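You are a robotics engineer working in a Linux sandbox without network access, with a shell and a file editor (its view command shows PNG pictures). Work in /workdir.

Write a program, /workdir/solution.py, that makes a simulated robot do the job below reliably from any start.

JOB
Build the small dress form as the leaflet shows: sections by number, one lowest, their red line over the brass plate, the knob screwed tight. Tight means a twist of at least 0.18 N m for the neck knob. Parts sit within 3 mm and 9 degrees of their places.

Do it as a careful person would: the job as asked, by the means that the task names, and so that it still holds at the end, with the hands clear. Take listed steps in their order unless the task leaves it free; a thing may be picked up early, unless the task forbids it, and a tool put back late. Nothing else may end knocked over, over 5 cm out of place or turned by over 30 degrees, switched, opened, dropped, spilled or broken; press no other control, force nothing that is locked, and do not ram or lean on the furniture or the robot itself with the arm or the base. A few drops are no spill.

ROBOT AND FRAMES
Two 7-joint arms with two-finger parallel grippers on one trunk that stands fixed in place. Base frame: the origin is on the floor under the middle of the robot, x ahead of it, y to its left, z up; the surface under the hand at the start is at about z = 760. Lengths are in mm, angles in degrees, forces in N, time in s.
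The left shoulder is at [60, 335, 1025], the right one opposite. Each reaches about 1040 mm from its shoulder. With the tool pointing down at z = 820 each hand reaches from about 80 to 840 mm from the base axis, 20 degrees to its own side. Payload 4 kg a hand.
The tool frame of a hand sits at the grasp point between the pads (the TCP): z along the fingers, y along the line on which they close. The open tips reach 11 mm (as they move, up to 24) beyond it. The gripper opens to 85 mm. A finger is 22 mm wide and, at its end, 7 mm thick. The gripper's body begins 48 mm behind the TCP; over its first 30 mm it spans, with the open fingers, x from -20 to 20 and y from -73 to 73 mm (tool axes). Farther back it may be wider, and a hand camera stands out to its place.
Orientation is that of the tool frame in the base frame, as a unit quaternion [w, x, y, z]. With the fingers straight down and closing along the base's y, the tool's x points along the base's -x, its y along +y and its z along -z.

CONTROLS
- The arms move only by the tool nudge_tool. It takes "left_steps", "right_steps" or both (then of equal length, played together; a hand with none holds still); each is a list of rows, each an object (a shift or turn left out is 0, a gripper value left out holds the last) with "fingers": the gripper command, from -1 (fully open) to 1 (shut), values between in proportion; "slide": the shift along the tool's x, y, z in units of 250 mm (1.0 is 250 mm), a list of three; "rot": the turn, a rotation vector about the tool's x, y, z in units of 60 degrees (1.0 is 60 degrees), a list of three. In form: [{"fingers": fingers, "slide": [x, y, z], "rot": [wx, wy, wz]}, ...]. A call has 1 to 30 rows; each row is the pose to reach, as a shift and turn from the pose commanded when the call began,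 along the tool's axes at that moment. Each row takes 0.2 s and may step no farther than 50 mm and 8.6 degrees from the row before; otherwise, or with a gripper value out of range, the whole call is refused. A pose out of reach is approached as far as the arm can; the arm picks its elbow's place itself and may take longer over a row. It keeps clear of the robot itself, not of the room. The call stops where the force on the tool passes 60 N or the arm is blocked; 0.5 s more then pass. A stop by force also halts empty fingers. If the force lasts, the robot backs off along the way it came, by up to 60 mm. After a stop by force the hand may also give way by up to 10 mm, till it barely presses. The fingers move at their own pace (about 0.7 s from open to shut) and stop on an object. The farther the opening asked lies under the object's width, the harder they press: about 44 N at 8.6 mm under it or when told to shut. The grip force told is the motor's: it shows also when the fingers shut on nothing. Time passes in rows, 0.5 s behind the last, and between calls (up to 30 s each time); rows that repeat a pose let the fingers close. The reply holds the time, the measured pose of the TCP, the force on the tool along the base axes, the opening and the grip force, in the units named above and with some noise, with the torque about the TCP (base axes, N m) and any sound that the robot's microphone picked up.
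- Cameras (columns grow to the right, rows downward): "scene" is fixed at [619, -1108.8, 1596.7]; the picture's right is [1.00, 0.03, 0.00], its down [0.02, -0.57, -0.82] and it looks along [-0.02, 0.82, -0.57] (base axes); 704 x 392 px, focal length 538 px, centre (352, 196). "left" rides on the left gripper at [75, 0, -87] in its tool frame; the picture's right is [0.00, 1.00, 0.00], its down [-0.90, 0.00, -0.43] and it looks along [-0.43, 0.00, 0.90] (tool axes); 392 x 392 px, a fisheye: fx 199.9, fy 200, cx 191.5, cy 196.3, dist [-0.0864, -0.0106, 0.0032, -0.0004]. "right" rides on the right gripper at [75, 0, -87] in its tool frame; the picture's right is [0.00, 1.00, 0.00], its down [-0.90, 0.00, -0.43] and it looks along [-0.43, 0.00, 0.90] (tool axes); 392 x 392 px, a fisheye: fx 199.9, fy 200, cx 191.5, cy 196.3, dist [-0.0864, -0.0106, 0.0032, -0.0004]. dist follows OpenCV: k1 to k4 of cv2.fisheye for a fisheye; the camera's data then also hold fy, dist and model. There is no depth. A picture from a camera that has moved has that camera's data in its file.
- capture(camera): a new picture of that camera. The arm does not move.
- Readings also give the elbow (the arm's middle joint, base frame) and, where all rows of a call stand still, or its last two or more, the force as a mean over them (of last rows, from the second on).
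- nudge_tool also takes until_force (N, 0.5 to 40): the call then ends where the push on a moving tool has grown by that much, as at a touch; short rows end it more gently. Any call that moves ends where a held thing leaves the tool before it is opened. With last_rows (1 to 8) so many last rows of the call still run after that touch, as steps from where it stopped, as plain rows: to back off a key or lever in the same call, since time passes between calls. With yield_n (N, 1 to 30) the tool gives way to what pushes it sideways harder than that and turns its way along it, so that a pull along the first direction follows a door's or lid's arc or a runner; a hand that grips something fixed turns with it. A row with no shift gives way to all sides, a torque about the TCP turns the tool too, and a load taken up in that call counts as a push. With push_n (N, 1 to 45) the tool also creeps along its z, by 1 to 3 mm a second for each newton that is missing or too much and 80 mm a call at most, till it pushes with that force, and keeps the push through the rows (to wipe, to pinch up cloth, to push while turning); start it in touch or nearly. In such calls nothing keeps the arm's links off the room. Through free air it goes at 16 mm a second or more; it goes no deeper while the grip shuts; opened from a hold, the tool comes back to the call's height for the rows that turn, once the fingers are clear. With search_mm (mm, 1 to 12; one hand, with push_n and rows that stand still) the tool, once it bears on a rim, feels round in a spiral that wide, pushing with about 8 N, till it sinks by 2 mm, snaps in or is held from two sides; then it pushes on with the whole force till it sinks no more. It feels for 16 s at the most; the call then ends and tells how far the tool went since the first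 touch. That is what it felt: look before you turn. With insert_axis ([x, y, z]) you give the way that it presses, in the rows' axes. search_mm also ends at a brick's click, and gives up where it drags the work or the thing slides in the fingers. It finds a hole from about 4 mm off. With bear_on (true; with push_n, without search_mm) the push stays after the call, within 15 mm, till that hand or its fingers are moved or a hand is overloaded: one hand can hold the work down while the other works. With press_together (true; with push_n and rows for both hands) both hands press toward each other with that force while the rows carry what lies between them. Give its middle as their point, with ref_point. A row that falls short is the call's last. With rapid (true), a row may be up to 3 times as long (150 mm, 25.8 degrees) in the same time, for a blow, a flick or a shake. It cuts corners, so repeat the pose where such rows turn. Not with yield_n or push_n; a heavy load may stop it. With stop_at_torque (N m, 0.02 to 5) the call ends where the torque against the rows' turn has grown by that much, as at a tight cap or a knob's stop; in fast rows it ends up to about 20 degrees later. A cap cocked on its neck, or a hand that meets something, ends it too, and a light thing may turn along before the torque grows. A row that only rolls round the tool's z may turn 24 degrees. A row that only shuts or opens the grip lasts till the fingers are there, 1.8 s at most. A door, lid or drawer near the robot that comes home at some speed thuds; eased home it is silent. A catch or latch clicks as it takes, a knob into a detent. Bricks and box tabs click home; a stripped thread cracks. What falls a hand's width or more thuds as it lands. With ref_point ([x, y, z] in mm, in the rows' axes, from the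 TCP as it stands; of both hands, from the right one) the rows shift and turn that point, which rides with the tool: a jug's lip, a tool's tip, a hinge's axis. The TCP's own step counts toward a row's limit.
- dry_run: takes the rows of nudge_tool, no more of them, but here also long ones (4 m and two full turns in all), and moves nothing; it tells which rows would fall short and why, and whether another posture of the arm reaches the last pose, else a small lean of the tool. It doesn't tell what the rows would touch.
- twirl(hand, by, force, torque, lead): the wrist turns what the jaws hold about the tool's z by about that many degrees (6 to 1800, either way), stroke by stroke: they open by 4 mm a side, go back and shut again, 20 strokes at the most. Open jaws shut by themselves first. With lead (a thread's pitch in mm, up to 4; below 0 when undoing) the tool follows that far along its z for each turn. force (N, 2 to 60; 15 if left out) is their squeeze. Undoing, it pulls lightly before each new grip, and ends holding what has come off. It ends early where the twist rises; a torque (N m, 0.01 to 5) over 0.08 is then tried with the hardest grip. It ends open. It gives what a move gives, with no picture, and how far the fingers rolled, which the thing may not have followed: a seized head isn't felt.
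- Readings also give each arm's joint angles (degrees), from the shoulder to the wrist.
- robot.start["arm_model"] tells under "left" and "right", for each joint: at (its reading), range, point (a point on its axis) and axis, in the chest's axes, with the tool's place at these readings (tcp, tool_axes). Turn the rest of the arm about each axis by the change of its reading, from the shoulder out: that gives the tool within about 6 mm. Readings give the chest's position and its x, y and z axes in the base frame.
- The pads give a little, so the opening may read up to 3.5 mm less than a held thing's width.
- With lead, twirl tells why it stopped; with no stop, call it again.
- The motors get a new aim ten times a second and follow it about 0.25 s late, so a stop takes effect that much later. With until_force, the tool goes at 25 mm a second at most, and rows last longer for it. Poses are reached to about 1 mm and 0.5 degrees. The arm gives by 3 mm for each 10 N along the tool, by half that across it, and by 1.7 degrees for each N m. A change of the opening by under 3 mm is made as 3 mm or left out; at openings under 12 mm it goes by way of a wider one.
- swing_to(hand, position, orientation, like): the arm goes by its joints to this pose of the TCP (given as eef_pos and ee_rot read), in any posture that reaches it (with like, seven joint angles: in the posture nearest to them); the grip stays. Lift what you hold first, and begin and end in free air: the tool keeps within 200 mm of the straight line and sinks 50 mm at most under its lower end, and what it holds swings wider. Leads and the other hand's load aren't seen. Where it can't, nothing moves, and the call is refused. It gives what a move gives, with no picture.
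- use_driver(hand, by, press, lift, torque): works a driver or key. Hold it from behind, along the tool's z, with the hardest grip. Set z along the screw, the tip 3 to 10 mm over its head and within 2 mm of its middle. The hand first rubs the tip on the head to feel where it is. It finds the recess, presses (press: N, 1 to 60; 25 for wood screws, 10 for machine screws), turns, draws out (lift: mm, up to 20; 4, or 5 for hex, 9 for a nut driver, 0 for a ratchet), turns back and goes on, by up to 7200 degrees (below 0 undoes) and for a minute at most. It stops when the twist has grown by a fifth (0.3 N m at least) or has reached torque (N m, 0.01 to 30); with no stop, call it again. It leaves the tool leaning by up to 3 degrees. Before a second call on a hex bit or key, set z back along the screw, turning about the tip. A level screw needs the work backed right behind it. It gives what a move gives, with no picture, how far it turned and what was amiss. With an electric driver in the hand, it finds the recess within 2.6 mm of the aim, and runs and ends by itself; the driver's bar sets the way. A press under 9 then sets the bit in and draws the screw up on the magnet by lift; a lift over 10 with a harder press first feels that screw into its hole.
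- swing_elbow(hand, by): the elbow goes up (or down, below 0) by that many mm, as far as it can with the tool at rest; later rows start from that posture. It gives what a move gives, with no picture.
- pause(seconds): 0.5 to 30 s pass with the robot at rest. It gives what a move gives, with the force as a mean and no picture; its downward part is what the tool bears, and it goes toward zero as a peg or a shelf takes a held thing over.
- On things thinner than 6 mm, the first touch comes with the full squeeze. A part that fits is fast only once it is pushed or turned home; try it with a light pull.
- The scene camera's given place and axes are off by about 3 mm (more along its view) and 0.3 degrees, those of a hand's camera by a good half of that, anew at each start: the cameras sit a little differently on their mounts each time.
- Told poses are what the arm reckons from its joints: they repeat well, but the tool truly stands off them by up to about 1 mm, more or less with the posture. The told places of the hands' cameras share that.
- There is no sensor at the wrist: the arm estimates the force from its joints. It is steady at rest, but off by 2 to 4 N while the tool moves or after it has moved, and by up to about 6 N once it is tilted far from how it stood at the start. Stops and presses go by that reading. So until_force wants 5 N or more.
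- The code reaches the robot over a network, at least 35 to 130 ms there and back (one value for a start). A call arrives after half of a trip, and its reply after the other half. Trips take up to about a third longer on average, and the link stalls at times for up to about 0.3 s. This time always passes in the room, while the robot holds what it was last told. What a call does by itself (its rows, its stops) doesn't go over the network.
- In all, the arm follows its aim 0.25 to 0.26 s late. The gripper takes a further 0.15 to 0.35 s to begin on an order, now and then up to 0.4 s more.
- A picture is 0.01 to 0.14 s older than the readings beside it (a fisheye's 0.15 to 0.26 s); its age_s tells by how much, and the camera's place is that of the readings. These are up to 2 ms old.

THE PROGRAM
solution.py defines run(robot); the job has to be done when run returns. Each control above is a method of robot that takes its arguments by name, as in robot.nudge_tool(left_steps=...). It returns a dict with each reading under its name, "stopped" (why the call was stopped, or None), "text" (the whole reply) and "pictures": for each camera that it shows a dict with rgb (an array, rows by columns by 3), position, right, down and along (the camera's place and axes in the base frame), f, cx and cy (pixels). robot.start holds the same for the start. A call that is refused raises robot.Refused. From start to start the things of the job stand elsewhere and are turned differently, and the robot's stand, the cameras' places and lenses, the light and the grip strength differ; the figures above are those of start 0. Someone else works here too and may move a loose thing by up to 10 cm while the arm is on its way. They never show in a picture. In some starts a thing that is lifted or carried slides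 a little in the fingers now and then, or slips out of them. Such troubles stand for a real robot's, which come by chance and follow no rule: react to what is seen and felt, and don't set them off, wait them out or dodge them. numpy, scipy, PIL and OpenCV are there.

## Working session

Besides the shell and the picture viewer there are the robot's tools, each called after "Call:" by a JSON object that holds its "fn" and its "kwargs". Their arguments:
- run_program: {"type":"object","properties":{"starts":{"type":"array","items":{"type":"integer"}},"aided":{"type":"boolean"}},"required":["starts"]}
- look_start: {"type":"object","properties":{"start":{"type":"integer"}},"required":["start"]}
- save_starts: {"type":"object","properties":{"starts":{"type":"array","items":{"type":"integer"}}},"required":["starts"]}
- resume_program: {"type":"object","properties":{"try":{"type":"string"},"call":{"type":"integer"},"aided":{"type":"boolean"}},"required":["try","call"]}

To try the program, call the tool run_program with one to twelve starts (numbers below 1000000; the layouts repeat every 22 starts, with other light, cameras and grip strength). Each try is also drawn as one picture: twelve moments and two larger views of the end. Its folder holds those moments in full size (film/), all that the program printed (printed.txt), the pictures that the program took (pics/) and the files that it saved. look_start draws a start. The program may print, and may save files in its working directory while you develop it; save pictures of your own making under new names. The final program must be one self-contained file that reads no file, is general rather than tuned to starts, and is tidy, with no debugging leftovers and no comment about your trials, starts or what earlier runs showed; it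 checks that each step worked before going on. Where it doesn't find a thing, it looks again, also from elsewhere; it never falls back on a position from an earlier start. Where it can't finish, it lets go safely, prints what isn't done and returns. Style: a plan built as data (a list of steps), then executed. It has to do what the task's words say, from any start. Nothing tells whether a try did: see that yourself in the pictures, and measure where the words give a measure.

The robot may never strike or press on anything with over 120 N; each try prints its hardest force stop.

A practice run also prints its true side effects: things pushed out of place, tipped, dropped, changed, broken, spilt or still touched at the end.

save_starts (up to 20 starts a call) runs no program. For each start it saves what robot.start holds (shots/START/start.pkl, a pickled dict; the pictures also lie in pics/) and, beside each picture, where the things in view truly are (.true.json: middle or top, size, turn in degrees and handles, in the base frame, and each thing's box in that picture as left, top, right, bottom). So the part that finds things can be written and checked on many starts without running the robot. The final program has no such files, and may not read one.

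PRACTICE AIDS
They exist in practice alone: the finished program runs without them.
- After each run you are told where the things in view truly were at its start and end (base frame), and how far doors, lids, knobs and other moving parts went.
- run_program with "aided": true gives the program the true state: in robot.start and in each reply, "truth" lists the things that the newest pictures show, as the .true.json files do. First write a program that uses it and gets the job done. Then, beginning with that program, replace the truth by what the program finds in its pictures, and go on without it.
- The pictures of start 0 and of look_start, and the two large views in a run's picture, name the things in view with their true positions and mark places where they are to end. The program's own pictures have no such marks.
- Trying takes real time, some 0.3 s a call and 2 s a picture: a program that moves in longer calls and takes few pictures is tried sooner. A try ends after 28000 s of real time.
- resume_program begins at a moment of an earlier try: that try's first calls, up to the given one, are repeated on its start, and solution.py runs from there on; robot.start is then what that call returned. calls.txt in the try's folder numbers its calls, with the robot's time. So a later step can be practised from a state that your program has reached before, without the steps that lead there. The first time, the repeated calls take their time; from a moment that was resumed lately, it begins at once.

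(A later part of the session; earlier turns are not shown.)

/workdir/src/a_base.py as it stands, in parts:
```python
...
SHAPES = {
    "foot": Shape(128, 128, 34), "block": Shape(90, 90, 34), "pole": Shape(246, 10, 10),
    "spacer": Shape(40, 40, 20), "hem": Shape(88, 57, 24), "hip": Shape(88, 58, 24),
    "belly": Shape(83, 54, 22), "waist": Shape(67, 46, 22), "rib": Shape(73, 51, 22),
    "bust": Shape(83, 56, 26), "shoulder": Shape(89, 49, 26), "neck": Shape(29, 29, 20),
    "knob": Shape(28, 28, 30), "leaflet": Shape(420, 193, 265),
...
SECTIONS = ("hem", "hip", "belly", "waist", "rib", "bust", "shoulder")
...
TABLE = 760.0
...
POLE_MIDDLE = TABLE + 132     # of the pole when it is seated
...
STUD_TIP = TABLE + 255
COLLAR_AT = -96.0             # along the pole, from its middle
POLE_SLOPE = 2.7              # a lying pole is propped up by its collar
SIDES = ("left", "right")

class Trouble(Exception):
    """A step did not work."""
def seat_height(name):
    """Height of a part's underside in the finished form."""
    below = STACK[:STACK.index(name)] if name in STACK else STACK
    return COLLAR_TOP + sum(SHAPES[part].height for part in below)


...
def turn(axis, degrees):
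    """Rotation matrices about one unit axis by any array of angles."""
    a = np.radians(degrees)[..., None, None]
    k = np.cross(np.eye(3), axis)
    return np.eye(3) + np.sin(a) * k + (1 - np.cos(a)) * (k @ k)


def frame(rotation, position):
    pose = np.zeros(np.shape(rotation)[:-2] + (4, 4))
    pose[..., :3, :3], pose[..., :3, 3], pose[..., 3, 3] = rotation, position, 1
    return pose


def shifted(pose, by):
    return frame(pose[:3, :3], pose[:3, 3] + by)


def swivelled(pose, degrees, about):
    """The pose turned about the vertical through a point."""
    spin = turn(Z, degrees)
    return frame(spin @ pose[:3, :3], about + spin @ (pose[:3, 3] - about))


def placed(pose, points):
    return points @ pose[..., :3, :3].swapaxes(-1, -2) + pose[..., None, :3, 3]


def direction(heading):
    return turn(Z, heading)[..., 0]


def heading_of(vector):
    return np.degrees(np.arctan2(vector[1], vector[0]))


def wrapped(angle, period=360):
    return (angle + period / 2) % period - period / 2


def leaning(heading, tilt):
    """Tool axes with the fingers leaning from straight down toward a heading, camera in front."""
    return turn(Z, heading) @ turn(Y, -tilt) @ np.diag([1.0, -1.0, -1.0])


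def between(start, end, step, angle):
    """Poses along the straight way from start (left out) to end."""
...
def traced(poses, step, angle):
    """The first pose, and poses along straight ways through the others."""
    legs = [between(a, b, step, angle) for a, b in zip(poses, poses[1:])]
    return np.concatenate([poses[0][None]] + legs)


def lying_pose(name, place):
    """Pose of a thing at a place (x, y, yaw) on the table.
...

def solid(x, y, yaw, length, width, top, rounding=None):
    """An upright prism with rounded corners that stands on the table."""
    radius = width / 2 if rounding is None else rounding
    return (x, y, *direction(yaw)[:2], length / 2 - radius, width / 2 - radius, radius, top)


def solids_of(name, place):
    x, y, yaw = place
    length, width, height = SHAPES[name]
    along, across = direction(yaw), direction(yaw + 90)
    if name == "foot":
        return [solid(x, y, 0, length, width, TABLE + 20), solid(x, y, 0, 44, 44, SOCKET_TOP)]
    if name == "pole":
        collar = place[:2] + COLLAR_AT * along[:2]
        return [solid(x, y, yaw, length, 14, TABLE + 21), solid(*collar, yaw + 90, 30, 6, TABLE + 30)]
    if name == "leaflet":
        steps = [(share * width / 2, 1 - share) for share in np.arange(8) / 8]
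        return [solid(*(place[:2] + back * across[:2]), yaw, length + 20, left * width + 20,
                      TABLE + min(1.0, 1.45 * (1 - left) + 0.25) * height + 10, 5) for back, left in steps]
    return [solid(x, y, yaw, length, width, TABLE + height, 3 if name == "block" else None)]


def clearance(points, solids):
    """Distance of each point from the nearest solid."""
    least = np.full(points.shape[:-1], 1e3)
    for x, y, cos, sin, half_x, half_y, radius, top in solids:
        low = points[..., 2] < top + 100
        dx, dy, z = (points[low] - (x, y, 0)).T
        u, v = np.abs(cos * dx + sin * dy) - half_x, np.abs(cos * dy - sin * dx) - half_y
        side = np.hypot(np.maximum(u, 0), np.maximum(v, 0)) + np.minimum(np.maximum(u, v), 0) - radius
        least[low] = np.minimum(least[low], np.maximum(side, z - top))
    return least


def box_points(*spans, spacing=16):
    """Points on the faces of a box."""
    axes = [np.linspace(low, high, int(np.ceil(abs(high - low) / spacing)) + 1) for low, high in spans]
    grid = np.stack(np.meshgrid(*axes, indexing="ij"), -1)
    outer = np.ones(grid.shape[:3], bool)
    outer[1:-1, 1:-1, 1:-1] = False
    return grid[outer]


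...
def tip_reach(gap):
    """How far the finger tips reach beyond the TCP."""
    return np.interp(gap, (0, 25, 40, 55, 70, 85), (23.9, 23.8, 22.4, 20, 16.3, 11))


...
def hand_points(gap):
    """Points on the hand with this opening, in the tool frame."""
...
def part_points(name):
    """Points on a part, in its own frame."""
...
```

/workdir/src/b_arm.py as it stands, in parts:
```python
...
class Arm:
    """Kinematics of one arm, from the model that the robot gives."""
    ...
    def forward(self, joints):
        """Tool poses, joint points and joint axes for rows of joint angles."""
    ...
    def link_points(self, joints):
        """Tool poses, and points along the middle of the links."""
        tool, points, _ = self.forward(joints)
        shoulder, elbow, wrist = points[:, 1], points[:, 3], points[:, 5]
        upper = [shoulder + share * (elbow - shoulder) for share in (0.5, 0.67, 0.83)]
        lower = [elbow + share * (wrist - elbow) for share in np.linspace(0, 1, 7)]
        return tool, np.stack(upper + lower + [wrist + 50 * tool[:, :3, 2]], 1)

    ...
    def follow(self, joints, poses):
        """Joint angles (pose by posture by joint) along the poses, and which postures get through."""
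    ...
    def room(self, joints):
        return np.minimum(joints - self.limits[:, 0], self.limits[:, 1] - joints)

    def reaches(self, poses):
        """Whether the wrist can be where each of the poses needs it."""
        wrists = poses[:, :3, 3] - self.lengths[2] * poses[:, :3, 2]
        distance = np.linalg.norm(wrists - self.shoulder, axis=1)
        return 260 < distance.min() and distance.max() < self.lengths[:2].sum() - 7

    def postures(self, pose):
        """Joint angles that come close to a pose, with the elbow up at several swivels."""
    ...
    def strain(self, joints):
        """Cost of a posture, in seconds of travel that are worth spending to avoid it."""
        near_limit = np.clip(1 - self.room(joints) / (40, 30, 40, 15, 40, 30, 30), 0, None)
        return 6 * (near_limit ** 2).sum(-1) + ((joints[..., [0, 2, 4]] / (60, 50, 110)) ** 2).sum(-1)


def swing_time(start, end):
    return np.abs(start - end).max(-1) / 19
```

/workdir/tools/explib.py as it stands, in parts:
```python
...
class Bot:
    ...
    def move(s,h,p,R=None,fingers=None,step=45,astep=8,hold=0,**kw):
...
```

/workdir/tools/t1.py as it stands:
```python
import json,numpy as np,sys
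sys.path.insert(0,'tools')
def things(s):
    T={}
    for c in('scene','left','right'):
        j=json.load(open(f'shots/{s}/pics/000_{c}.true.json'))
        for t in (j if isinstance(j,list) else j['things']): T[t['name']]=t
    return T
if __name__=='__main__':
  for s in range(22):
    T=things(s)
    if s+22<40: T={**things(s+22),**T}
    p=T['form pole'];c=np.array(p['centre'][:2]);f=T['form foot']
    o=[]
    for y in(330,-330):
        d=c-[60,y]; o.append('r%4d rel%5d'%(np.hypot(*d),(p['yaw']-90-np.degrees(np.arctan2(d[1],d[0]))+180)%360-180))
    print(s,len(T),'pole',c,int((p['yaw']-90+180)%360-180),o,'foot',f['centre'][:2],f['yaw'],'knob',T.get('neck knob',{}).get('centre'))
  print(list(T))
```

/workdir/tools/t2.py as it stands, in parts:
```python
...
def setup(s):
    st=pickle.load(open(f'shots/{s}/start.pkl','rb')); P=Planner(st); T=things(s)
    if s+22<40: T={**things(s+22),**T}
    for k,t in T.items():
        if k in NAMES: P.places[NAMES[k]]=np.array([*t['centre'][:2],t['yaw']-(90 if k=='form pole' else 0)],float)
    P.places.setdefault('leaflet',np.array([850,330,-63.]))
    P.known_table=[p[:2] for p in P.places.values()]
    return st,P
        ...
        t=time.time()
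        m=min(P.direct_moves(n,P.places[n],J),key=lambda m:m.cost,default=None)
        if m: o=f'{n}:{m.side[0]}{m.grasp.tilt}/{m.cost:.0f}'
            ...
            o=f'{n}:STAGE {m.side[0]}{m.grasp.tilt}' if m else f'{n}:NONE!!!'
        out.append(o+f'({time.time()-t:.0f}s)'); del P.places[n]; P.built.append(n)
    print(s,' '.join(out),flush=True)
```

View /workdir/view/a.png

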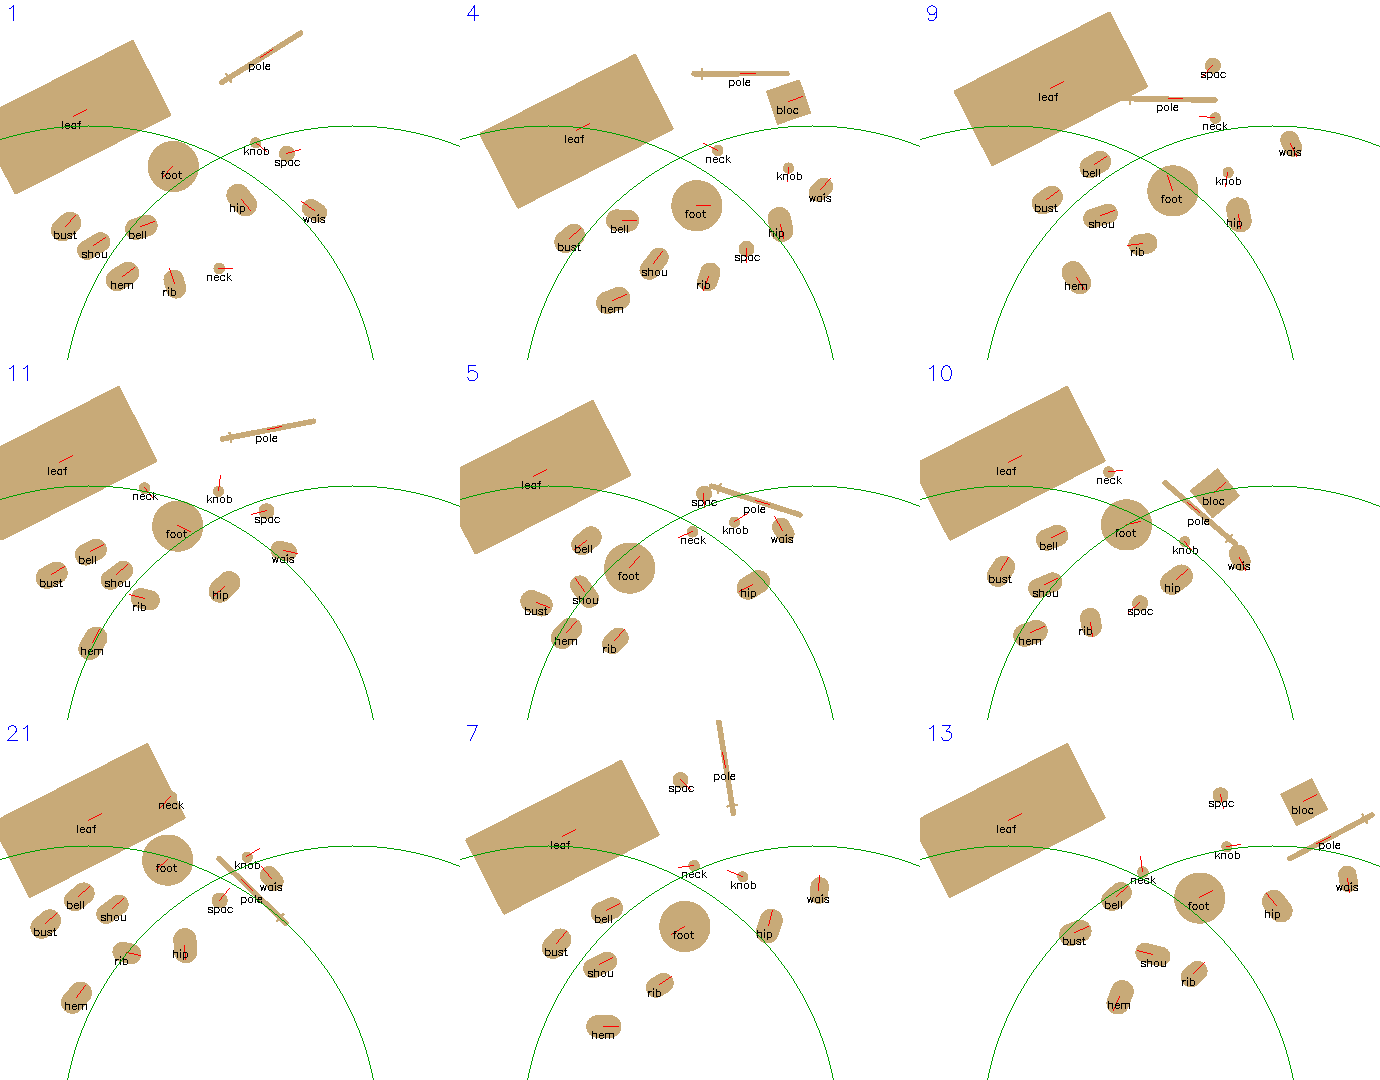

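```bash
cd /workdir; python3 - <<'EOF'
import re
p='src/a_base.py'; s=open(p).read()
s=s.replace('''def solid(x, y, yaw, length, width, top, rounding=None):
    """An upright prism with rounded corners that stands on the table."""
    radius = width / 2 if rounding is None else rounding
    return (x, y, *direction(yaw)[:2], length / 2 - radius, width / 2 - radius, radius, top)
''','''def solid(x, y, yaw, length, width, top, rounding=None, slope=0.0):
    """An upright prism with rounded corners that stands on the table; its top may rise across its width."""
    radius = width / 2 if rounding is None else rounding
    return (x, y, *direction(yaw)[:2], length / 2 - radius, width / 2 - radius, radius, top, slope)
''')
a=s.index('    if name == "leaflet":\n        steps'); b=s.index('    return [solid(x, y, yaw, length, width, TABLE + height, 3 if')
s=s[:a]+'''    if name == "leaflet":
        face = place[:2] - (width - LEAFLET_LEAN) / 2 * across[:2]
        return [solid(*face, yaw, length + 20, LEAFLET_LEAN + 10, TABLE + height / 2 + 20, 5, height / LEAFLET_LEAN),
                solid(*(face + width / 2 * across[:2]), yaw, length + 20, width - LEAFLET_LEAN, TABLE + height + 10, 5)]
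'''+s[b:]
a=s.index('def clearance('); b=s.index('def box_points')
s=s[:a]+'''def clearance(points, solids):
    """Distance of each point from the nearest solid."""
    least = np.full(points.shape[:-1], 1e3)
    for x, y, cos, sin, half_x, half_y, radius, top, slope in solids:
        low = points[..., 2] < top + slope * half_y + 100
        dx, dy, z = (points[low] - (x, y, 0)).T
        across = cos * dy - sin * dx
        u, v = np.abs(cos * dx + sin * dy) - half_x, np.abs(across) - half_y
        side = np.hypot(np.maximum(u, 0), np.maximum(v, 0)) + np.minimum(np.maximum(u, v), 0) - radius
        over = np.maximum((z - top - slope * across) / np.hypot(1, slope), z - top - slope * (half_y + radius))
        least[low] = np.minimum(least[low], np.maximum(side, over))
    return least


'''+s[b:]
s=s.replace('''SIDES = (''','''LEAFLET_LEAN = 135.0          # how far the board's top is behind its lower edge
SIDES = (''')
open(p,'w').write(s)
EOF
cat > src/c_plan.py <<'EOF'
# ---------------------------------------------------------------- planning

Grasp = namedtuple("Grasp", "pose held opening tilt final")     # held: the part's pose in the tool frame
Visit = namedtuple("Visit", "poses entry exit cost")            # straight moves, and the postures that allow them
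Move = namedtuple("Move", "kind side grasp pick target place cost")

HOVER = 70              # height of the hand over a grasp, before and after it
THREADING_TILT = 55     # leaves a part's hole free of the gripper and its camera
SPARE_OPENING = 18
RAKE_OPENING = 36
PARK = (320, 520, 1120)


def low_hand(point, heading, tilt, gap):
    """Tool pose with upright pads whose middle is over a point and whose lowest corner is as high as it."""
    sin, cos = np.sin(np.radians(tilt)), np.cos(np.radians(tilt))
    return frame(leaning(heading, tilt),
                 point - 12 * sin * direction(heading) + (tip_reach(gap) * cos + 11 * abs(sin)) * Z)


def grasps(name, place):
    """Ways to take a thing from the table.  Those called final also serve to mount it."""
    x, y, yaw = place
    width, pose = SHAPES[name].width, lying_pose(name, place)
    if name == "pole":
        ways = [(*way, way[0] == -10) for way in product((-10, -45, 30, 65), (0, 180), (0, -20, 20, 35, 50))]
    elif name == "knob":
        ways = [(0, *way, way[1] < 40) for way in product(range(0, 360, 20), (0, 15, 25, 45))]
    else:
        ways = [(0, *way, way[1] == THREADING_TILT)
                for way in product((0, 180) if name in SECTIONS else range(0, 360, 30), (THREADING_TILT, 0, 25))]
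    for along, offset, tilt, final in ways:
        point = np.array([x, y, TABLE + (8 if name == "knob" else 2.5)]) + along * direction(yaw)
        tool = low_hand(point, yaw + offset, tilt, width)
        yield Grasp(tool, np.linalg.inv(tool) @ pose, min(width + SPARE_OPENING, 85), tilt, final)


class Planner:
    """Finds grasps, postures and ways among the things on the table."""

    def __init__(self, start):
        chest = np.array(start["chest position"], float)
        self.arms = {side: Arm(start["arm_model"][side], chest) for side in SIDES}
        self.places = {}        # name: (x, y, yaw) of what lies on the table
        self.built = []         # what is on the foot
        self.known_table = []   # points where something has stood
        self.random = np.random.default_rng(0)

    def solids(self, side=None, without=()):
        """What has to be kept clear of; for an arm, that includes the other arm's parking space."""
        solids = [solid(0, 0, 0, 140, 140, 2000)]
        if side:
            other = -np.sign(self.arms[side].shoulder[1])
            solids += [solid(60, other * 330, 0, 130, 130, 2000), solid(190, other * 470, other * 30, 520, 200, 2000)]
        for name, place in self.places.items():
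            if name not in without:
                solids += solids_of(name, place)
        if self.built and "form" not in without:
            x, y, yaw = self.places["foot"]
            solids.append(solid(x, y, 0, 14, 14, STUD_TIP))
            for name in self.built[1:]:
                length, width, height = SHAPES[name]
                solids.append(solid(x, y, yaw, length, width, seat_height(name) + height))
        return solids

    def visit(self, side, poses, opening, without=(), joints=None):
        """The postures in which the hand can go straight through these poses, or None."""
        arm, way = self.arms[side], traced(poses, 30, 10)
        if not arm.reaches(way):
            return None
        hand = placed(way, hand_points(opening))
        if hand[..., 2].min() < TABLE + 0.5 or clearance(hand, self.solids(side, without)).min() < 4:
            return None
        joints = arm.postures(way[0]) if joints is None else joints[None]
        if not len(joints):
            return None
        track, good = arm.follow(joints, way)
        links = arm.link_points(track.reshape(-1, 7))[1].reshape(*track.shape[:2], -1, 3)
        free = np.minimum(clearance(links, self.solids(side)), links[..., 2] - TABLE)
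        good &= free.min((0, 2)) > arm.LINK_RADIUS + 25
        if not good.any():
            return None
        return Visit(poses, track[0, good], track[-1, good], arm.strain(track[:, good]).max(0))

    def way(self, side, start, end, points):
        """Joint angles to swing through so that the links and the points (tool frame) stay clear, or None."""
        arm, solids = self.arms[side], self.solids(side)

        def free(joints):
            tool, links = arm.link_points(joints)
            hand = placed(tool, points)
            return np.minimum(np.minimum(clearance(hand, solids), hand[..., 2] - TABLE - 20).min(1),
                              np.minimum(clearance(links, solids), links[..., 2] - TABLE).min(1) - arm.LINK_RADIUS)

        def passable(a, b):
            joints = np.linspace(a, b, int(np.abs(a - b) @ arm.LEVERS / 35) + 2)
            from_ends = np.abs(joints[:, None] - ends) @ arm.LEVERS
            needed = np.minimum(35, (at_ends - 3 + 0.1 * from_ends).min(1))
            return (free(joints) >= needed).all()

        ends = np.array([start, end])
        at_ends = np.minimum(free(ends), 35)
        if passable(start, end):
            return [end]
        for spread in (15, 30, 50):
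            nodes = start + self.random.random((150, 1)) * (end - start) + self.random.normal(0, spread, (150, 7))
            nodes = nodes[(free(nodes) > 40) & (arm.room(nodes).min(1) > 10)]
            nodes = np.concatenate([ends, nodes[:50]])
            cost = swing_time(nodes[:, None], nodes) + 1 + 0.1 * np.add.outer(*[arm.strain(nodes)] * 2)
            checked = set()
            for _ in range(120):
                toward_end = dijkstra(cost, indices=1, return_predecessors=True)[1]
                if toward_end[0] < 0:
                    break
                chain = [0]
                while chain[-1] != 1:
                    chain.append(toward_end[chain[-1]])
                for a, b in zip(chain, chain[1:]):
                    if (a, b) not in checked and not passable(nodes[a], nodes[b]):
                        cost[a, b] = cost[b, a] = 0
                        break
                    checked.add((a, b))
                else:
                    return list(nodes[chain[1:]])
        return None

    def table_visit(self, side, name, tool, opening):
        above = shifted(tool, HOVER * Z)
        return self.visit(side, [above, tool, above], opening, without=[name])

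    def picks(self, name, place, final=False):
        """Each arm, grasp and visit with which the part can be picked up from this place."""
        for side, grasp in product(SIDES, grasps(name, place)):
            pick = (grasp.final or not final) and self.table_visit(side, name, grasp.pose, grasp.opening)
            if pick:
                yield side, grasp, pick

    def mountings(self, side, name, grasp):
        """The part's poses on the form that this grasp can bring it to, each with the hand's visit."""
        x, y, yaw = self.places["foot"]
        release = np.linalg.inv(grasp.held)
        if name == "knob":
            yaws = [heading_of((x, y) - self.arms[side].shoulder[:2]) - heading_of(release[:3, 0])]
        else:
            yaws = [yaw] if name in SECTIONS else yaw + np.arange(4) * 90
        for yaw in yaws:
            target = frame(turn(Z, yaw), (x, y, POLE_MIDDLE if name == "pole" else seat_height(name)))
            tool = target @ release
            above = shifted(tool, (STUD_TIP + 35 - target[2, 3]) * Z)
            if name == "pole":
                if not -0.65 < tool[2, 2] < 0.1:
                    continue
                poses = [shifted(tool, HOVER * Z), tool, shifted(tool, -HOVER * tool[:3, 2])]
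            elif name == "knob":
                poses = [above, tool] + [swivelled(tool, angle, target[:3, 3]) for angle in (25, 50, 0, -25, -50)]
            else:
                poses = [above, tool, above]
            visit = self.visit(side, poses, grasp.opening, without=["form", name])
            if visit:
                yield target, visit

    @staticmethod
    def joined(kind, side, grasp, pick, target, place, joints):
        """The move, with that posture for picking which suits the placing best."""
        cost = (swing_time(joints[side], pick.entry) + pick.cost)[:, None] + place.cost \
            + swing_time(pick.exit[:, None], place.entry)
        best = [cost.min(1).argmin()]
        pick = Visit(pick.poses, pick.entry[best], pick.exit[best], pick.cost[best])
        return Move(kind, side, grasp, pick, target, place, cost.min())

    def mounting_moves(self, name, place, joints):
        for side, grasp, pick in self.picks(name, place, final=True):
            for target, visit in self.mountings(side, name, grasp):
                yield self.joined("mount", side, grasp, pick, target, visit, joints)

    def free_spots(self, name):
        """Places on the table, between the things, with room for this part; the handiest first."""
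        table, solids = Delaunay(self.known_table), self.solids(without=[name])
        grid = np.stack(np.meshgrid(np.arange(300, 800, 35.0), np.arange(-450, 450, 35.0)), -1).reshape(-1, 2)
        grid = grid[table.find_simplex(grid) >= 0]
        spots = []
        for yaw in range(0, 360, 30):
            outlines = np.array([placed(lying_pose(name, (*xy, yaw)), part_points(name)) for xy in grid])
            for xy, outline, free in zip(grid, outlines, clearance(outlines, solids).min(1)):
                if free < 22 or name == "pole" and (table.find_simplex(outline[:, :2]) < 0).any():
                    continue
                offsets = [xy - arm.shoulder[:2] for arm in self.arms.values()]
                awkward = min(abs(np.linalg.norm(offset) - 620) / 60 + abs(wrapped(yaw - heading_of(offset), 180)) / 30
                              for offset in offsets)
                far = np.linalg.norm(xy - self.places[name][:2]) / 250
                spots.append((awkward + far - min(free, 70) / 25, *xy, yaw))
        return [np.array(spot[1:]) for spot in sorted(spots)]

    def staging_moves(self, name, joints):
        """Moves that lay the part down where it can be taken for mounting."""
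        picks = list(self.picks(name, self.places[name]))
        off_middle = [np.linalg.norm((grasp.pose[:2, 3] - self.places[name][:2])) for _, grasp, _ in picks]
        picks = [picks[i] for i in np.argsort(off_middle)[:8]]
        for spot in self.free_spots(name)[:300] if picks else ():
            if not any(self.mounting_moves(name, spot, joints)):
                continue
            target = lying_pose(name, spot)
            visits = [self.table_visit(side, name, target @ np.linalg.inv(grasp.held), grasp.opening)
                      for side, grasp, _ in picks]
            moves = [self.joined("stage", *pick, target, visit, joints) for pick, visit in zip(picks, visits) if visit]
            if moves:
                return [move._replace(cost=move.cost + np.linalg.norm(move.grasp.held[:2, 3]) / 8) for move in moves]
        return []

    def raking_moves(self, joints):
        """Moves that draw one end of a pole, which lies across beyond reach, toward the robot."""
        x, y, yaw = self.places["pole"]
        middle, solids = np.array([x, y, TABLE + 3]), self.solids(without=["pole"])
        for side, end, along, sweep in product(SIDES, (1, -1), (55, 35), (25, 32, 40, 50)):
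            outward = heading_of(middle - self.arms[side].shoulder)
            heading = outward + wrapped(yaw + 90 - outward, 180)
            pivot = middle + (COLLAR_AT if end > 0 else 112) * direction(yaw)
            angles = np.linspace(0, sweep, 5) * np.sign(wrapped(yaw + 90 * (1 - end) - heading))
            poles = np.array([swivelled(lying_pose("pole", (x, y, yaw)), angle, pivot) for angle in angles])
            free = clearance(placed(poles[1:], part_points("pole")), solids).min()
            if free < -3 or not any(self.picks("pole", (*poles[-1, :2, 3], yaw + angles[-1]))):
                continue
            touch = low_hand(middle + end * along * direction(yaw) + 19 * direction(heading), heading, 45, RAKE_OPENING)
            behind = shifted(touch, 9 * direction(heading))
            drawn = [swivelled(touch, angle, pivot) for angle in angles]
            loose = swivelled(behind, angles[-1], pivot)
            poses = [shifted(behind, HOVER * Z), behind, *drawn, loose, shifted(loose, HOVER * Z)]
            visit = self.visit(side, poses, RAKE_OPENING, without=["pole"])
            if visit:
                cost = (swing_time(joints[side], visit.entry) + visit.cost).min() - min(free, 20) - along / 10
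                grasp = Grasp(behind, None, RAKE_OPENING, 45, False)
                yield Move("rake", side, grasp, visit, poles[-1], None, cost - sweep / 10)

    def moves(self, name, joints, direct=True):
        """What can be done next with this part: mounting it, else bringing it to a better place."""
        moves = list(self.mounting_moves(name, self.places[name], joints)) if direct else []
        moves = moves or self.staging_moves(name, joints)
        if not moves and name == "pole":
            moves = list(self.raking_moves(joints))
        return moves


EOF
python3 - <<'EOF'
s=open('/workdir/tools/t2.py').read()
a=s.index("        m=min(P.direct"); b=s.index("        out.append")
s=s[:a]+"""        m=min(P.moves(n,J),key=lambda m:m.cost,default=None)
        o=f'{n[:4]}:{m.kind[0].upper()}{m.side[0]}{m.grasp.tilt}' if m else f'{n}:NONE!!!'
        if m and m.kind=='rake': o+=str(np.round(m.target[:2,3]))+str(round(m.cost))
"""+s[b:]
s=s.replace("np.array([850,330,-63.])","np.array([*(P.places['foot'][:2]+[175,250]),-63.])").replace("f'({time.time()-t:.0f}s)'","(f'({time.time()-t:.0f}s)' if time.time()-t>2 else '')")
open('/workdir/tools/t2.py','w').write(s)
EOF
(python3 tools/t2.py $(seq 0 10) > /tmp/o1 2>&1 & python3 tools/t2.py $(seq 11 21) > /tmp/o2 2>&1; wait); cat /tmp/o1 /tmp/o2
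```

```text
0 pole:Sr20 spac:Ml55 hem:Sl0 hip:Sr0 bell:Sl0 wais:Ml55 rib:Ml55 bust:Ml55 shou:Ml55 neck:Mr55 knob:Sr25
1 pole:Rr45[ 916. -148.]-25 spac:Ml55 hem:Ml55 hip:Ml55 bell:Ml55 wais:Sr0 rib:Sl0 bust:Sl0 shou:Sl0 neck:Ml55 knob:Ml25
2 pole:Mr0 spac:Ml55 hem:Sl0 hip:Sr0 bell:Sl0 wais:Mr55 rib:Sl0 bust:Sl0 shou:Sl0 neck:Mr55 knob:Mr15
3 pole:Sl20 spac:Mr55 hem:Ml55 hip:Ml55 bell:Ml55 wais:Sr0 rib:Mr55 bust:Sl0 shou:Ml55 neck:Mr55 knob:Mr15
4 pole:Rr45[ 870. -160.]-18 spac:Ml55 hem:Sl0 hip:Sr0 bell:Sr0 wais:Ml55 rib:Mr55 bust:Ml55 shou:Sl0 neck:Mr55 knob:Mr15
5 pole:Mr35 spac:Mr55 hem:Sl0 hip:Sl0 bell:Sl0 wais:Sr0 rib:Sl0 bust:Ml55 shou:Ml55 neck:Mr55 knob:Mr15
6 pole:Sr20 spac:Ml55 hem:Mr55 hip:Sr0 bell:Sl0 wais:Sr0 rib:Mr55 bust:Ml55 shou:Mr55 neck:Ml55 knob:Mr15
7 pole:Sr50 spac:Mr55 hem:Mr55 hip:Mr55 bell:Sl0 wais:Mr55 rib:Mr55 bust:Sl0 shou:Sl0 neck:Ml55 knob:Mr15
8 pole:Mr20 spac:Mr55 hem:Mr55 hip:Mr55 bell:Sl0 wais:Sr0 rib:Mr55 bust:Ml55 shou:Ml55 neck:Mr55 knob:Ml0(2s)
9 pole:NONE!!! spac:Mr55 hem:Ml55 hip:Sr0 bell:Sl0 wais:Sr0 rib:Mr55 bust:Ml55 shou:Ml55 neck:Mr55 knob:Mr15
10 pole:NONE!!! spac:Ml55 hem:Mr55 hip:Ml55 bell:Sl0 wais:Mr55 rib:Mr55 bust:Ml55 shou:Ml55 neck:Mr55 knob:Ml25
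11 pole:Rr45[847. -99.]-27 spac:Mr55 hem:Ml55 hip:Mr55 bell:Sl0 wais:Mr55 rib:Sl0 bust:Sl0 shou:Sl0 neck:Ml55 knob:Ml25
12 pole:Mr-20 spac:Mr55 hem:Sl0 hip:Mr55 bell:Ml55 wais:Sr0 rib:Ml55 bust:Ml55 shou:Mr55 neck:Ml55 knob:Ml25
13 pole:Mr35 spac:Mr55 hem:Sl0 hip:Mr55 bell:Sl0 wais:Sr0 rib:Ml55 bust:Ml55 shou:Mr55 neck:Ml55 knob:Mr15
14 pole:Sr20 spac:Ml55 hem:Sr0 hip:Mr55 bell:Sl0 wais:Sr0 rib:Sl0 bust:Sl0 shou:Mr55 neck:Ml55 knob:Ml25
15 pole:Sr35 spac:Mr55 hem:Sl0 hip:Mr55 bell:Sl0 wais:Sr0 rib:Sl0 bust:Sl0 shou:Sl0 neck:Mr55 knob:Ml25(2s)
16 pole:Mr-20 spac:Mr55 hem:Ml55 hip:Sr0 bell:Sl25 wais:Sr25 rib:Sr0 bust:Ml55 shou:Ml55 neck:Mr55 knob:Mr25
17 pole:Mr20 spac:Mr55 hem:Sl0 hip:Ml55 bell:Ml55 wais:Mr55 rib:Mr55 bust:Mr55 shou:Sl0 neck:Ml55 knob:Ml15
18 pole:Mr0 spac:Ml55 hem:Ml55 hip:Sr0 bell:Ml55 wais:Sr0 rib:Mr55 bust:Ml55 shou:Ml55 neck:Mr55 knob:Mr25
19 pole:Ml35 spac:Mr55 hem:Ml55 hip:Ml55 bell:Sr25 wais:Sr0 rib:Ml55 bust:Ml55 shou:Ml55 neck:Mr55 knob:Mr25
20 pole:Sr20 spac:Mr55 hem:Sl0 hip:Mr55 belly:NONE!!! wais:Sr0 rib:Sl0 bust:Mr55 shou:Ml55 neck:NONE!!! knob:Mr15
21 pole:Mr0 spac:Mr55 hem:Ml55 hip:Ml55 bell:Sl0 wais:Sr0 rib:Ml55 bust:Sl0 shou:Sl0 neck:NONE!!! knob:Ml25
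```

```bash
cd /workdir; cat > src/d_hand.py <<'EOF'
# ---------------------------------------------------------------- one hand of the robot

class Hand:
    """Moves one arm and keeps its latest readings."""

    def __init__(self, robot, side, planner, readings):
        self.robot, self.side, self.planner, self.readings = robot, side, planner, readings
        self.arm = planner.arms[side]
        self.aim = self.pose        # the pose last commanded
        self.load = np.zeros((0, 3))
        self.parked = False

    @property
    def pose(self):
        w, x, y, z = self.readings[self.side + "_ee_rot"]
        return frame(Rotation.from_quat((x, y, z, w)).as_matrix(), self.readings[self.side + "_eef_pos"])

    @property
    def joints(self):
        return np.array(self.readings[self.side + "_joint angles"], float)

    @property
    def gap(self):
        return self.readings[self.side + "_finger_gap"]

    @property
    def force(self):
        return np.array(self.readings[self.side + "_wrist_force"], float)

    @property
    def torque(self):
        return np.array(self.readings[self.side + "_ft_torque"], float)

    def call(self, control, **arguments):
        reply = getattr(self.robot, control)(**arguments)
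        self.readings.update(reply)
        return reply

    def picture(self):
        return self.call("capture", camera=self.side)["pictures"][self.side]

    def through(self, poses, opening=None, **options):
        """Goes through poses, one row each.  Returns why it was stopped, or None."""
        stopped = None
        while len(poses) and not stopped:
            batch, poses = poses[:30], poses[30:]
            steps = np.linalg.inv(self.aim) @ batch
            turns = Rotation.from_matrix(steps[:, :3, :3]).as_rotvec(degrees=True)
            rows = [{"slide": (step[:3, 3] / 250).tolist(), "rot": (spin / 60).tolist()}
                    for step, spin in zip(steps, turns)]
            if opening is not None:
                rows[0]["fingers"] = float(np.clip(1 - opening / 42.6, -1, 1))
            stopped = self.call("nudge_tool", **{self.side + "_steps": rows}, **options)["stopped"]
            arrived = np.linalg.norm(self.pose[:3, 3] - batch[-1, :3, 3]) < 8
            self.aim = batch[-1] if arrived and not stopped and "push_n" not in options else self.pose
        return stopped

    def go(self, pose, step=30, **options):
        """Goes straight to a pose."""
        return self.through(between(self.aim, pose, step, 7), **options)

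    def go_freely(self, pose, step=30):
        """Goes straight to a pose where nothing should be in the way."""
        stopped = self.go(pose, step)
        if stopped or np.linalg.norm(self.pose[:3, 3] - pose[:3, 3]) > 4:
            raise Trouble(f"the {self.side} hand did not arrive: {stopped}")

    def feel(self, pose, force=7, step=5):
        """Goes slowly toward a pose till it touches something.  Tells whether it did."""
        return bool(self.go(pose, step, until_force=force))

    def grip(self, opening):
        self.through(np.array([self.aim] * 2), opening)

    def swing(self, joints, pose):
        """Goes by the joints to a posture, in pieces that stay close to the straight line between the two."""
        count = int(np.abs(joints - self.joints).max() / 70) + 1
        stages = np.linspace(self.joints, joints, count + 1)[1:]
        for like, aim in zip(stages, [*self.arm.forward(stages)[0][:-1], pose]):
            x, y, z, w = Rotation.from_matrix(aim[:3, :3]).as_quat()
            try:
                reply = self.call("swing_to", hand=self.side, position=aim[:3, 3].tolist(),
                                  orientation=[float(value) for value in (w, x, y, z)], like=like.tolist())
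            except self.robot.Refused as refusal:
                raise Trouble(f"the {self.side} arm cannot swing there: {refusal}")
            self.aim = self.pose if reply["stopped"] else aim
            if reply["stopped"]:
                raise Trouble(f"the {self.side} arm was stopped: {reply['stopped']}")

    def travel(self, visit, pose=None):
        """Goes round everything to the first pose of a visit, or to a pose close to that."""
        self.parked = False
        points = np.concatenate([hand_points(int(self.gap)), self.load])
        for i in np.argsort(swing_time(self.joints, visit.entry) + visit.cost)[:4]:
            way = self.planner.way(self.side, self.joints, visit.entry[i], points)
            if way:
                for joints in way[:-1]:
                    self.swing(joints, self.arm.forward(joints[None])[0][0])
                return self.swing(way[-1], visit.poses[0] if pose is None else pose)
        raise Trouble(f"no free way for the {self.side} arm")

    def park(self):
        if not self.parked:
            sign = np.sign(self.arm.shoulder[1])
            pose = frame(leaning(20 * sign, 0), np.multiply(PARK, (1, sign, 1)))
            self.travel(self.planner.visit(self.side, [pose], 85))
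            self.parked = True


EOF
cat > tools/x_dev.py <<'EOF'
import pickle
NAMES={'form foot':'foot','form pole':'pole','hem spacer':'spacer','form neck':'neck','neck knob':'knob','leaflet':'leaflet','pole block':'block',**{n+' section':n for n in SECTIONS}}
np.set_printoptions(precision=1,suppress=True,linewidth=200)
LOG=[]
_call=Hand.call
def call(self,control,**a):
    r=_call(self,control,**a); s=self.side
    if control=='capture':
        c=a['camera']; LOG.append(dict(tag=TAG[0],cam=c,pic=r['pictures'][c],truth=r.get('truth'),pose=self.pose,gap=self.gap))
    else:
        print(f"{r['clock']:.0f}",s[0],control[:5],self.pose[:3,3],'F',self.force,'Tz %.3f'%self.torque[2],'gap',self.gap,'J',self.joints.round().astype(int),(r['stopped'] or '')[:90],{k:v for k,v in a.items() if 'steps' not in k and k not in('hand','position','orientation','like')})
    return r
Hand.call=call
TAG=['']
def truth(h,cam='scene'):
    r=h.call('capture',camera=cam); return {NAMES.get(t['name'],t['name']):t for t in r['truth']}
def brief(T,*names): print('   TRUTH',[(n,T[n]['centre'],T[n]['yaw'],T[n]['tilt']) for n in names if n in T])
def to_place(n,t): return np.array([*t['centre'][:2],t['yaw']-(90 if n=='pole' else 0)],float)
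def dump(): pickle.dump(LOG,open('shots.pkl','wb'))
EOF
cat > tools/x1.py <<'EOF'
def run(robot):
    try: run1(robot)
    finally: dump()
def run1(robot):
    P=Planner(robot.start); R=dict(robot.start); H={s:Hand(robot,s,P,R) for s in SIDES}
    for t in robot.start['truth']:
        if t['name'] in NAMES: P.places[NAMES[t['name']]]=to_place(NAMES[t['name']],t)
    P.known_table=[p[:2] for p in P.places.values()]
    def ready(side):
        for s in SIDES:
            if s!=side: H[s].park()
        return H[side]
    for name in ('pole',)+STACK+('knob',):
        while True:
            m=min(P.moves(name,{s:H[s].joints for s in SIDES}),key=lambda m:m.cost)
            print('====',name,m.kind,m.side,m.grasp.tilt)
            h=ready(m.side); h.travel(m.pick); h.grip(m.grasp.opening); TAG[0]='hover '+name; h.picture()
            h.go_freely(shifted(m.grasp.pose,30*Z)); h.feel(m.grasp.pose); h.grip(0); TAG[0]='grip '+name; h.picture()
            h.go_freely(m.pick.poses[-1],15); del P.places[name]; h.load=placed(m.grasp.held,part_points(name))
            h.travel(m.place); TAG[0]='carry '+name; h.picture()
            tool=m.place.poses[1]
            if m.kind=='stage':
                h.go_freely(shifted(tool,12*Z)); h.feel(shifted(tool,-2*Z)); h.grip(m.grasp.opening); h.load=h.load[:0]; h.go_freely(m.place.poses[-1])
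                T=truth(h,m.side); brief(T,name); print(m.target[:3,3]); P.places[name]=to_place(name,T[name]); continue
            if name=='knob': return
            if name=='pole':
                h.go_freely(shifted(tool,32*Z)); r=h.feel(shifted(tool,-5*Z)); print('POLE left',h.pose[2,3]-tool[2,3])
            else:
                over=shifted(tool,(STUD_TIP+4-m.target[2,3])*Z); tests={'spacer':[(0,0),(2,0),(3.5,0),(0,-3.5)],'hem':[(0,0),(1.5,0),(3,0),(4.5,0),(-1.5,0),(-3,0),(-4.5,0),(0,1.5),(0,3),(0,-1.5),(0,-3),(0,-4.5),(2,2),(0,0,5),(0,0,-8),(0,0,12)]}.get(name,[])
                for e in tests:
                    o=shifted(over,m.target[:3,:3]@[e[0],e[1],0])
                    if len(e)>2: o=swivelled(o,e[2],m.target[:3,3])
                    h.go(o); print('   err',h.pose[:3,3]-o[:3,3]); h.feel(shifted(o,-30*Z)); print('OFFSET',name,e,'sank %.1f'%(over[2,3]-4-h.pose[2,3])); h.go(o,10)
                h.go(over); h.feel(shifted(tool,-3*Z)); print('SEAT left',name,h.pose[2,3]-tool[2,3]); TAG[0]='seat '+name; h.picture()
            h.grip(m.grasp.opening); h.load=h.load[:0]; h.go_freely(m.place.poses[-1]); P.built.append(name); TAG[0]='after '+name
            brief(truth(h,m.side),name,'pole','foot')
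            break
EOF
cat src/[a-d]_*.py tools/x_dev.py tools/x1.py > solution.py
```

```text
(no output)
```

Call:
{"fn": "run_program", "kwargs": {"starts": [12], "aided": true}}

```text
start 12: the program crashed; ended at 225 s after 147 calls; force stops 0; side effects: df hip is still touched; picture: runs/014_start12/film.png
truly, at the start (base frame, mm): form foot middle [709.0, -31.0, 777.0], turned -48.0 degrees; form pole middle [651.0, -155.0, 770.0], turned 54.0 degrees; hem spacer middle [786.0, -116.0, 770.0], turned -20.0 degrees; hem section middle [337.0, 110.0, 772.0], turned 180.0 degrees; hip section middle [459.0, -224.0, 772.0], turned 126.0 degrees; belly section middle [595.0, 114.0, 771.0], turned -79.0 degrees; waist section middle [586.0, -309.0, 771.0], turned 156.0 degrees; rib section middle [386.0, 13.0, 771.0], turned 34.0 degrees; bust section middle [490.0, 273.0, 773.0], turned -53.0 degrees; shoulder section middle [462.0, 68.0, 773.0], turned -30.0 degrees; form neck middle [485.0, -105.0, 770.0], turned 17.0 degrees; neck knob middle [674.0, -212.0, 775.0], turned -29.0 degrees; leaflet middle [773.0, 260.0, 893.0], turned -63.0 degrees
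truly, at the end (base frame, mm): form foot middle [709.0, -31.0, 777.0], turned -48.0 degrees; form pole middle [709.0, -31.0, 892.0], turned 42.0 degrees; hem section middle [709.0, -30.0, 830.0], turned -48.0 degrees; hip section middle [891.0, -85.0, 1246.0], turned 69.0 degrees; belly section middle [595.0, 114.0, 771.0], turned -79.0 degrees; waist section middle [586.0, -309.0, 771.0], turned 156.0 degrees; rib section middle [386.0, 13.0, 771.0], turned 34.0 degrees; bust section middle [490.0, 273.0, 773.0], turned -53.0 degrees; shoulder section middle [462.0, 68.0, 773.0], turned -30.0 degrees; form neck middle [485.0, -105.0, 770.0], turned 17.0 degrees; neck knob middle [674.0, -212.0, 775.0], turned -29.0 degrees
[ 14  43 -13  44 -74 -32 102]  {}
211 r swing [ 802.9 -333.9 1282.3] F [ 3.7 -2.6 -1.3] Tz 0.800 gap 75.7 J [-16  24  -9  66 -37  35 114]  {}
214 r swing [ 464.6 -232.   852.8] F [ 1.3 -2.   2.3] Tz -0.320 gap 75.1 J [-26  60 -28  80 -16  82 136]  {}
215 r nudge [ 465.1 -232.   852.8] F [ 1.3 -1.9  2.2] Tz -0.310 gap 75.1 J [-26  60 -28  80 -16  82 136]  {}
216 r nudge [ 465.  -232.   812.4] F [ 0.2 -2.6  2.5] Tz -0.080 gap 75.1 J [-26  64 -28  80 -15  79 138]  {}
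218 r nudge [ 464.9 -232.2  782.3] F [ 2.1 -1.6  2.1] Tz 0.100 gap 75.1 J [-25  68 -27  79 -14  77 139]  {'until_force': 7}
220 r nudge [ 465.  -232.4  782.4] F [ 2.1 -1.6  2.2] Tz 0.090 gap 57.6 J [-25  68 -27  79 -14  77 139]  {}
221 r nudge [ 464.8 -232.3  852.9] F [ 1.  -1.7  0.8] Tz -0.190 gap 57.6 J [-26  60 -29  80 -15  82 136]  {}
225 r swing [ 878.8  -88.7 1248.9] F [ 3.1 -3.1 -2.6] Tz 0.950 gap 57.6 J [  5  40  -7  48 -42  33 143]  {}
Traceback (most recent call last):
  File "solution.py", line 640, in swing
    reply = self.call("swing_to", hand=self.side, position=aim[:3, 3].tolist(),
  File "solution.py", line 674, in call
    r=_call(self,control,**a); s=self.side
  File "solution.py", line 593, in call
    reply = getattr(self.robot, control)(**arguments)
Refused: it found no way there; nothing moved

During handling of the above exception, another exception occurred:

Traceback (most recent call last):
  File "solution.py", line 688, in run
    try: run1(robot)
         ~~~~^^^^^^^
  File "solution.py", line 706, in run1
    h.travel(m.place); TAG[0]='carry '+name; h.picture()
    ~~~~~~~~^^^^^^^^^
  File "solution.py", line 657, in travel
    return self.swing(way[-1], visit.poses[0] if pose is None else pose)
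           ~~~~~~~~~~^^^^^^^^^^^^^^^^^^^^^^^^^^^^^^^^^^^^^^^^^^^^^^^^^^^
  File "solution.py", line 643, in swing
    raise Trouble(f"the {self.side} arm cannot swing there: {refusal}")
<run_path>.Trouble: the right arm cannot swing there: it found no way there; nothing moved
```

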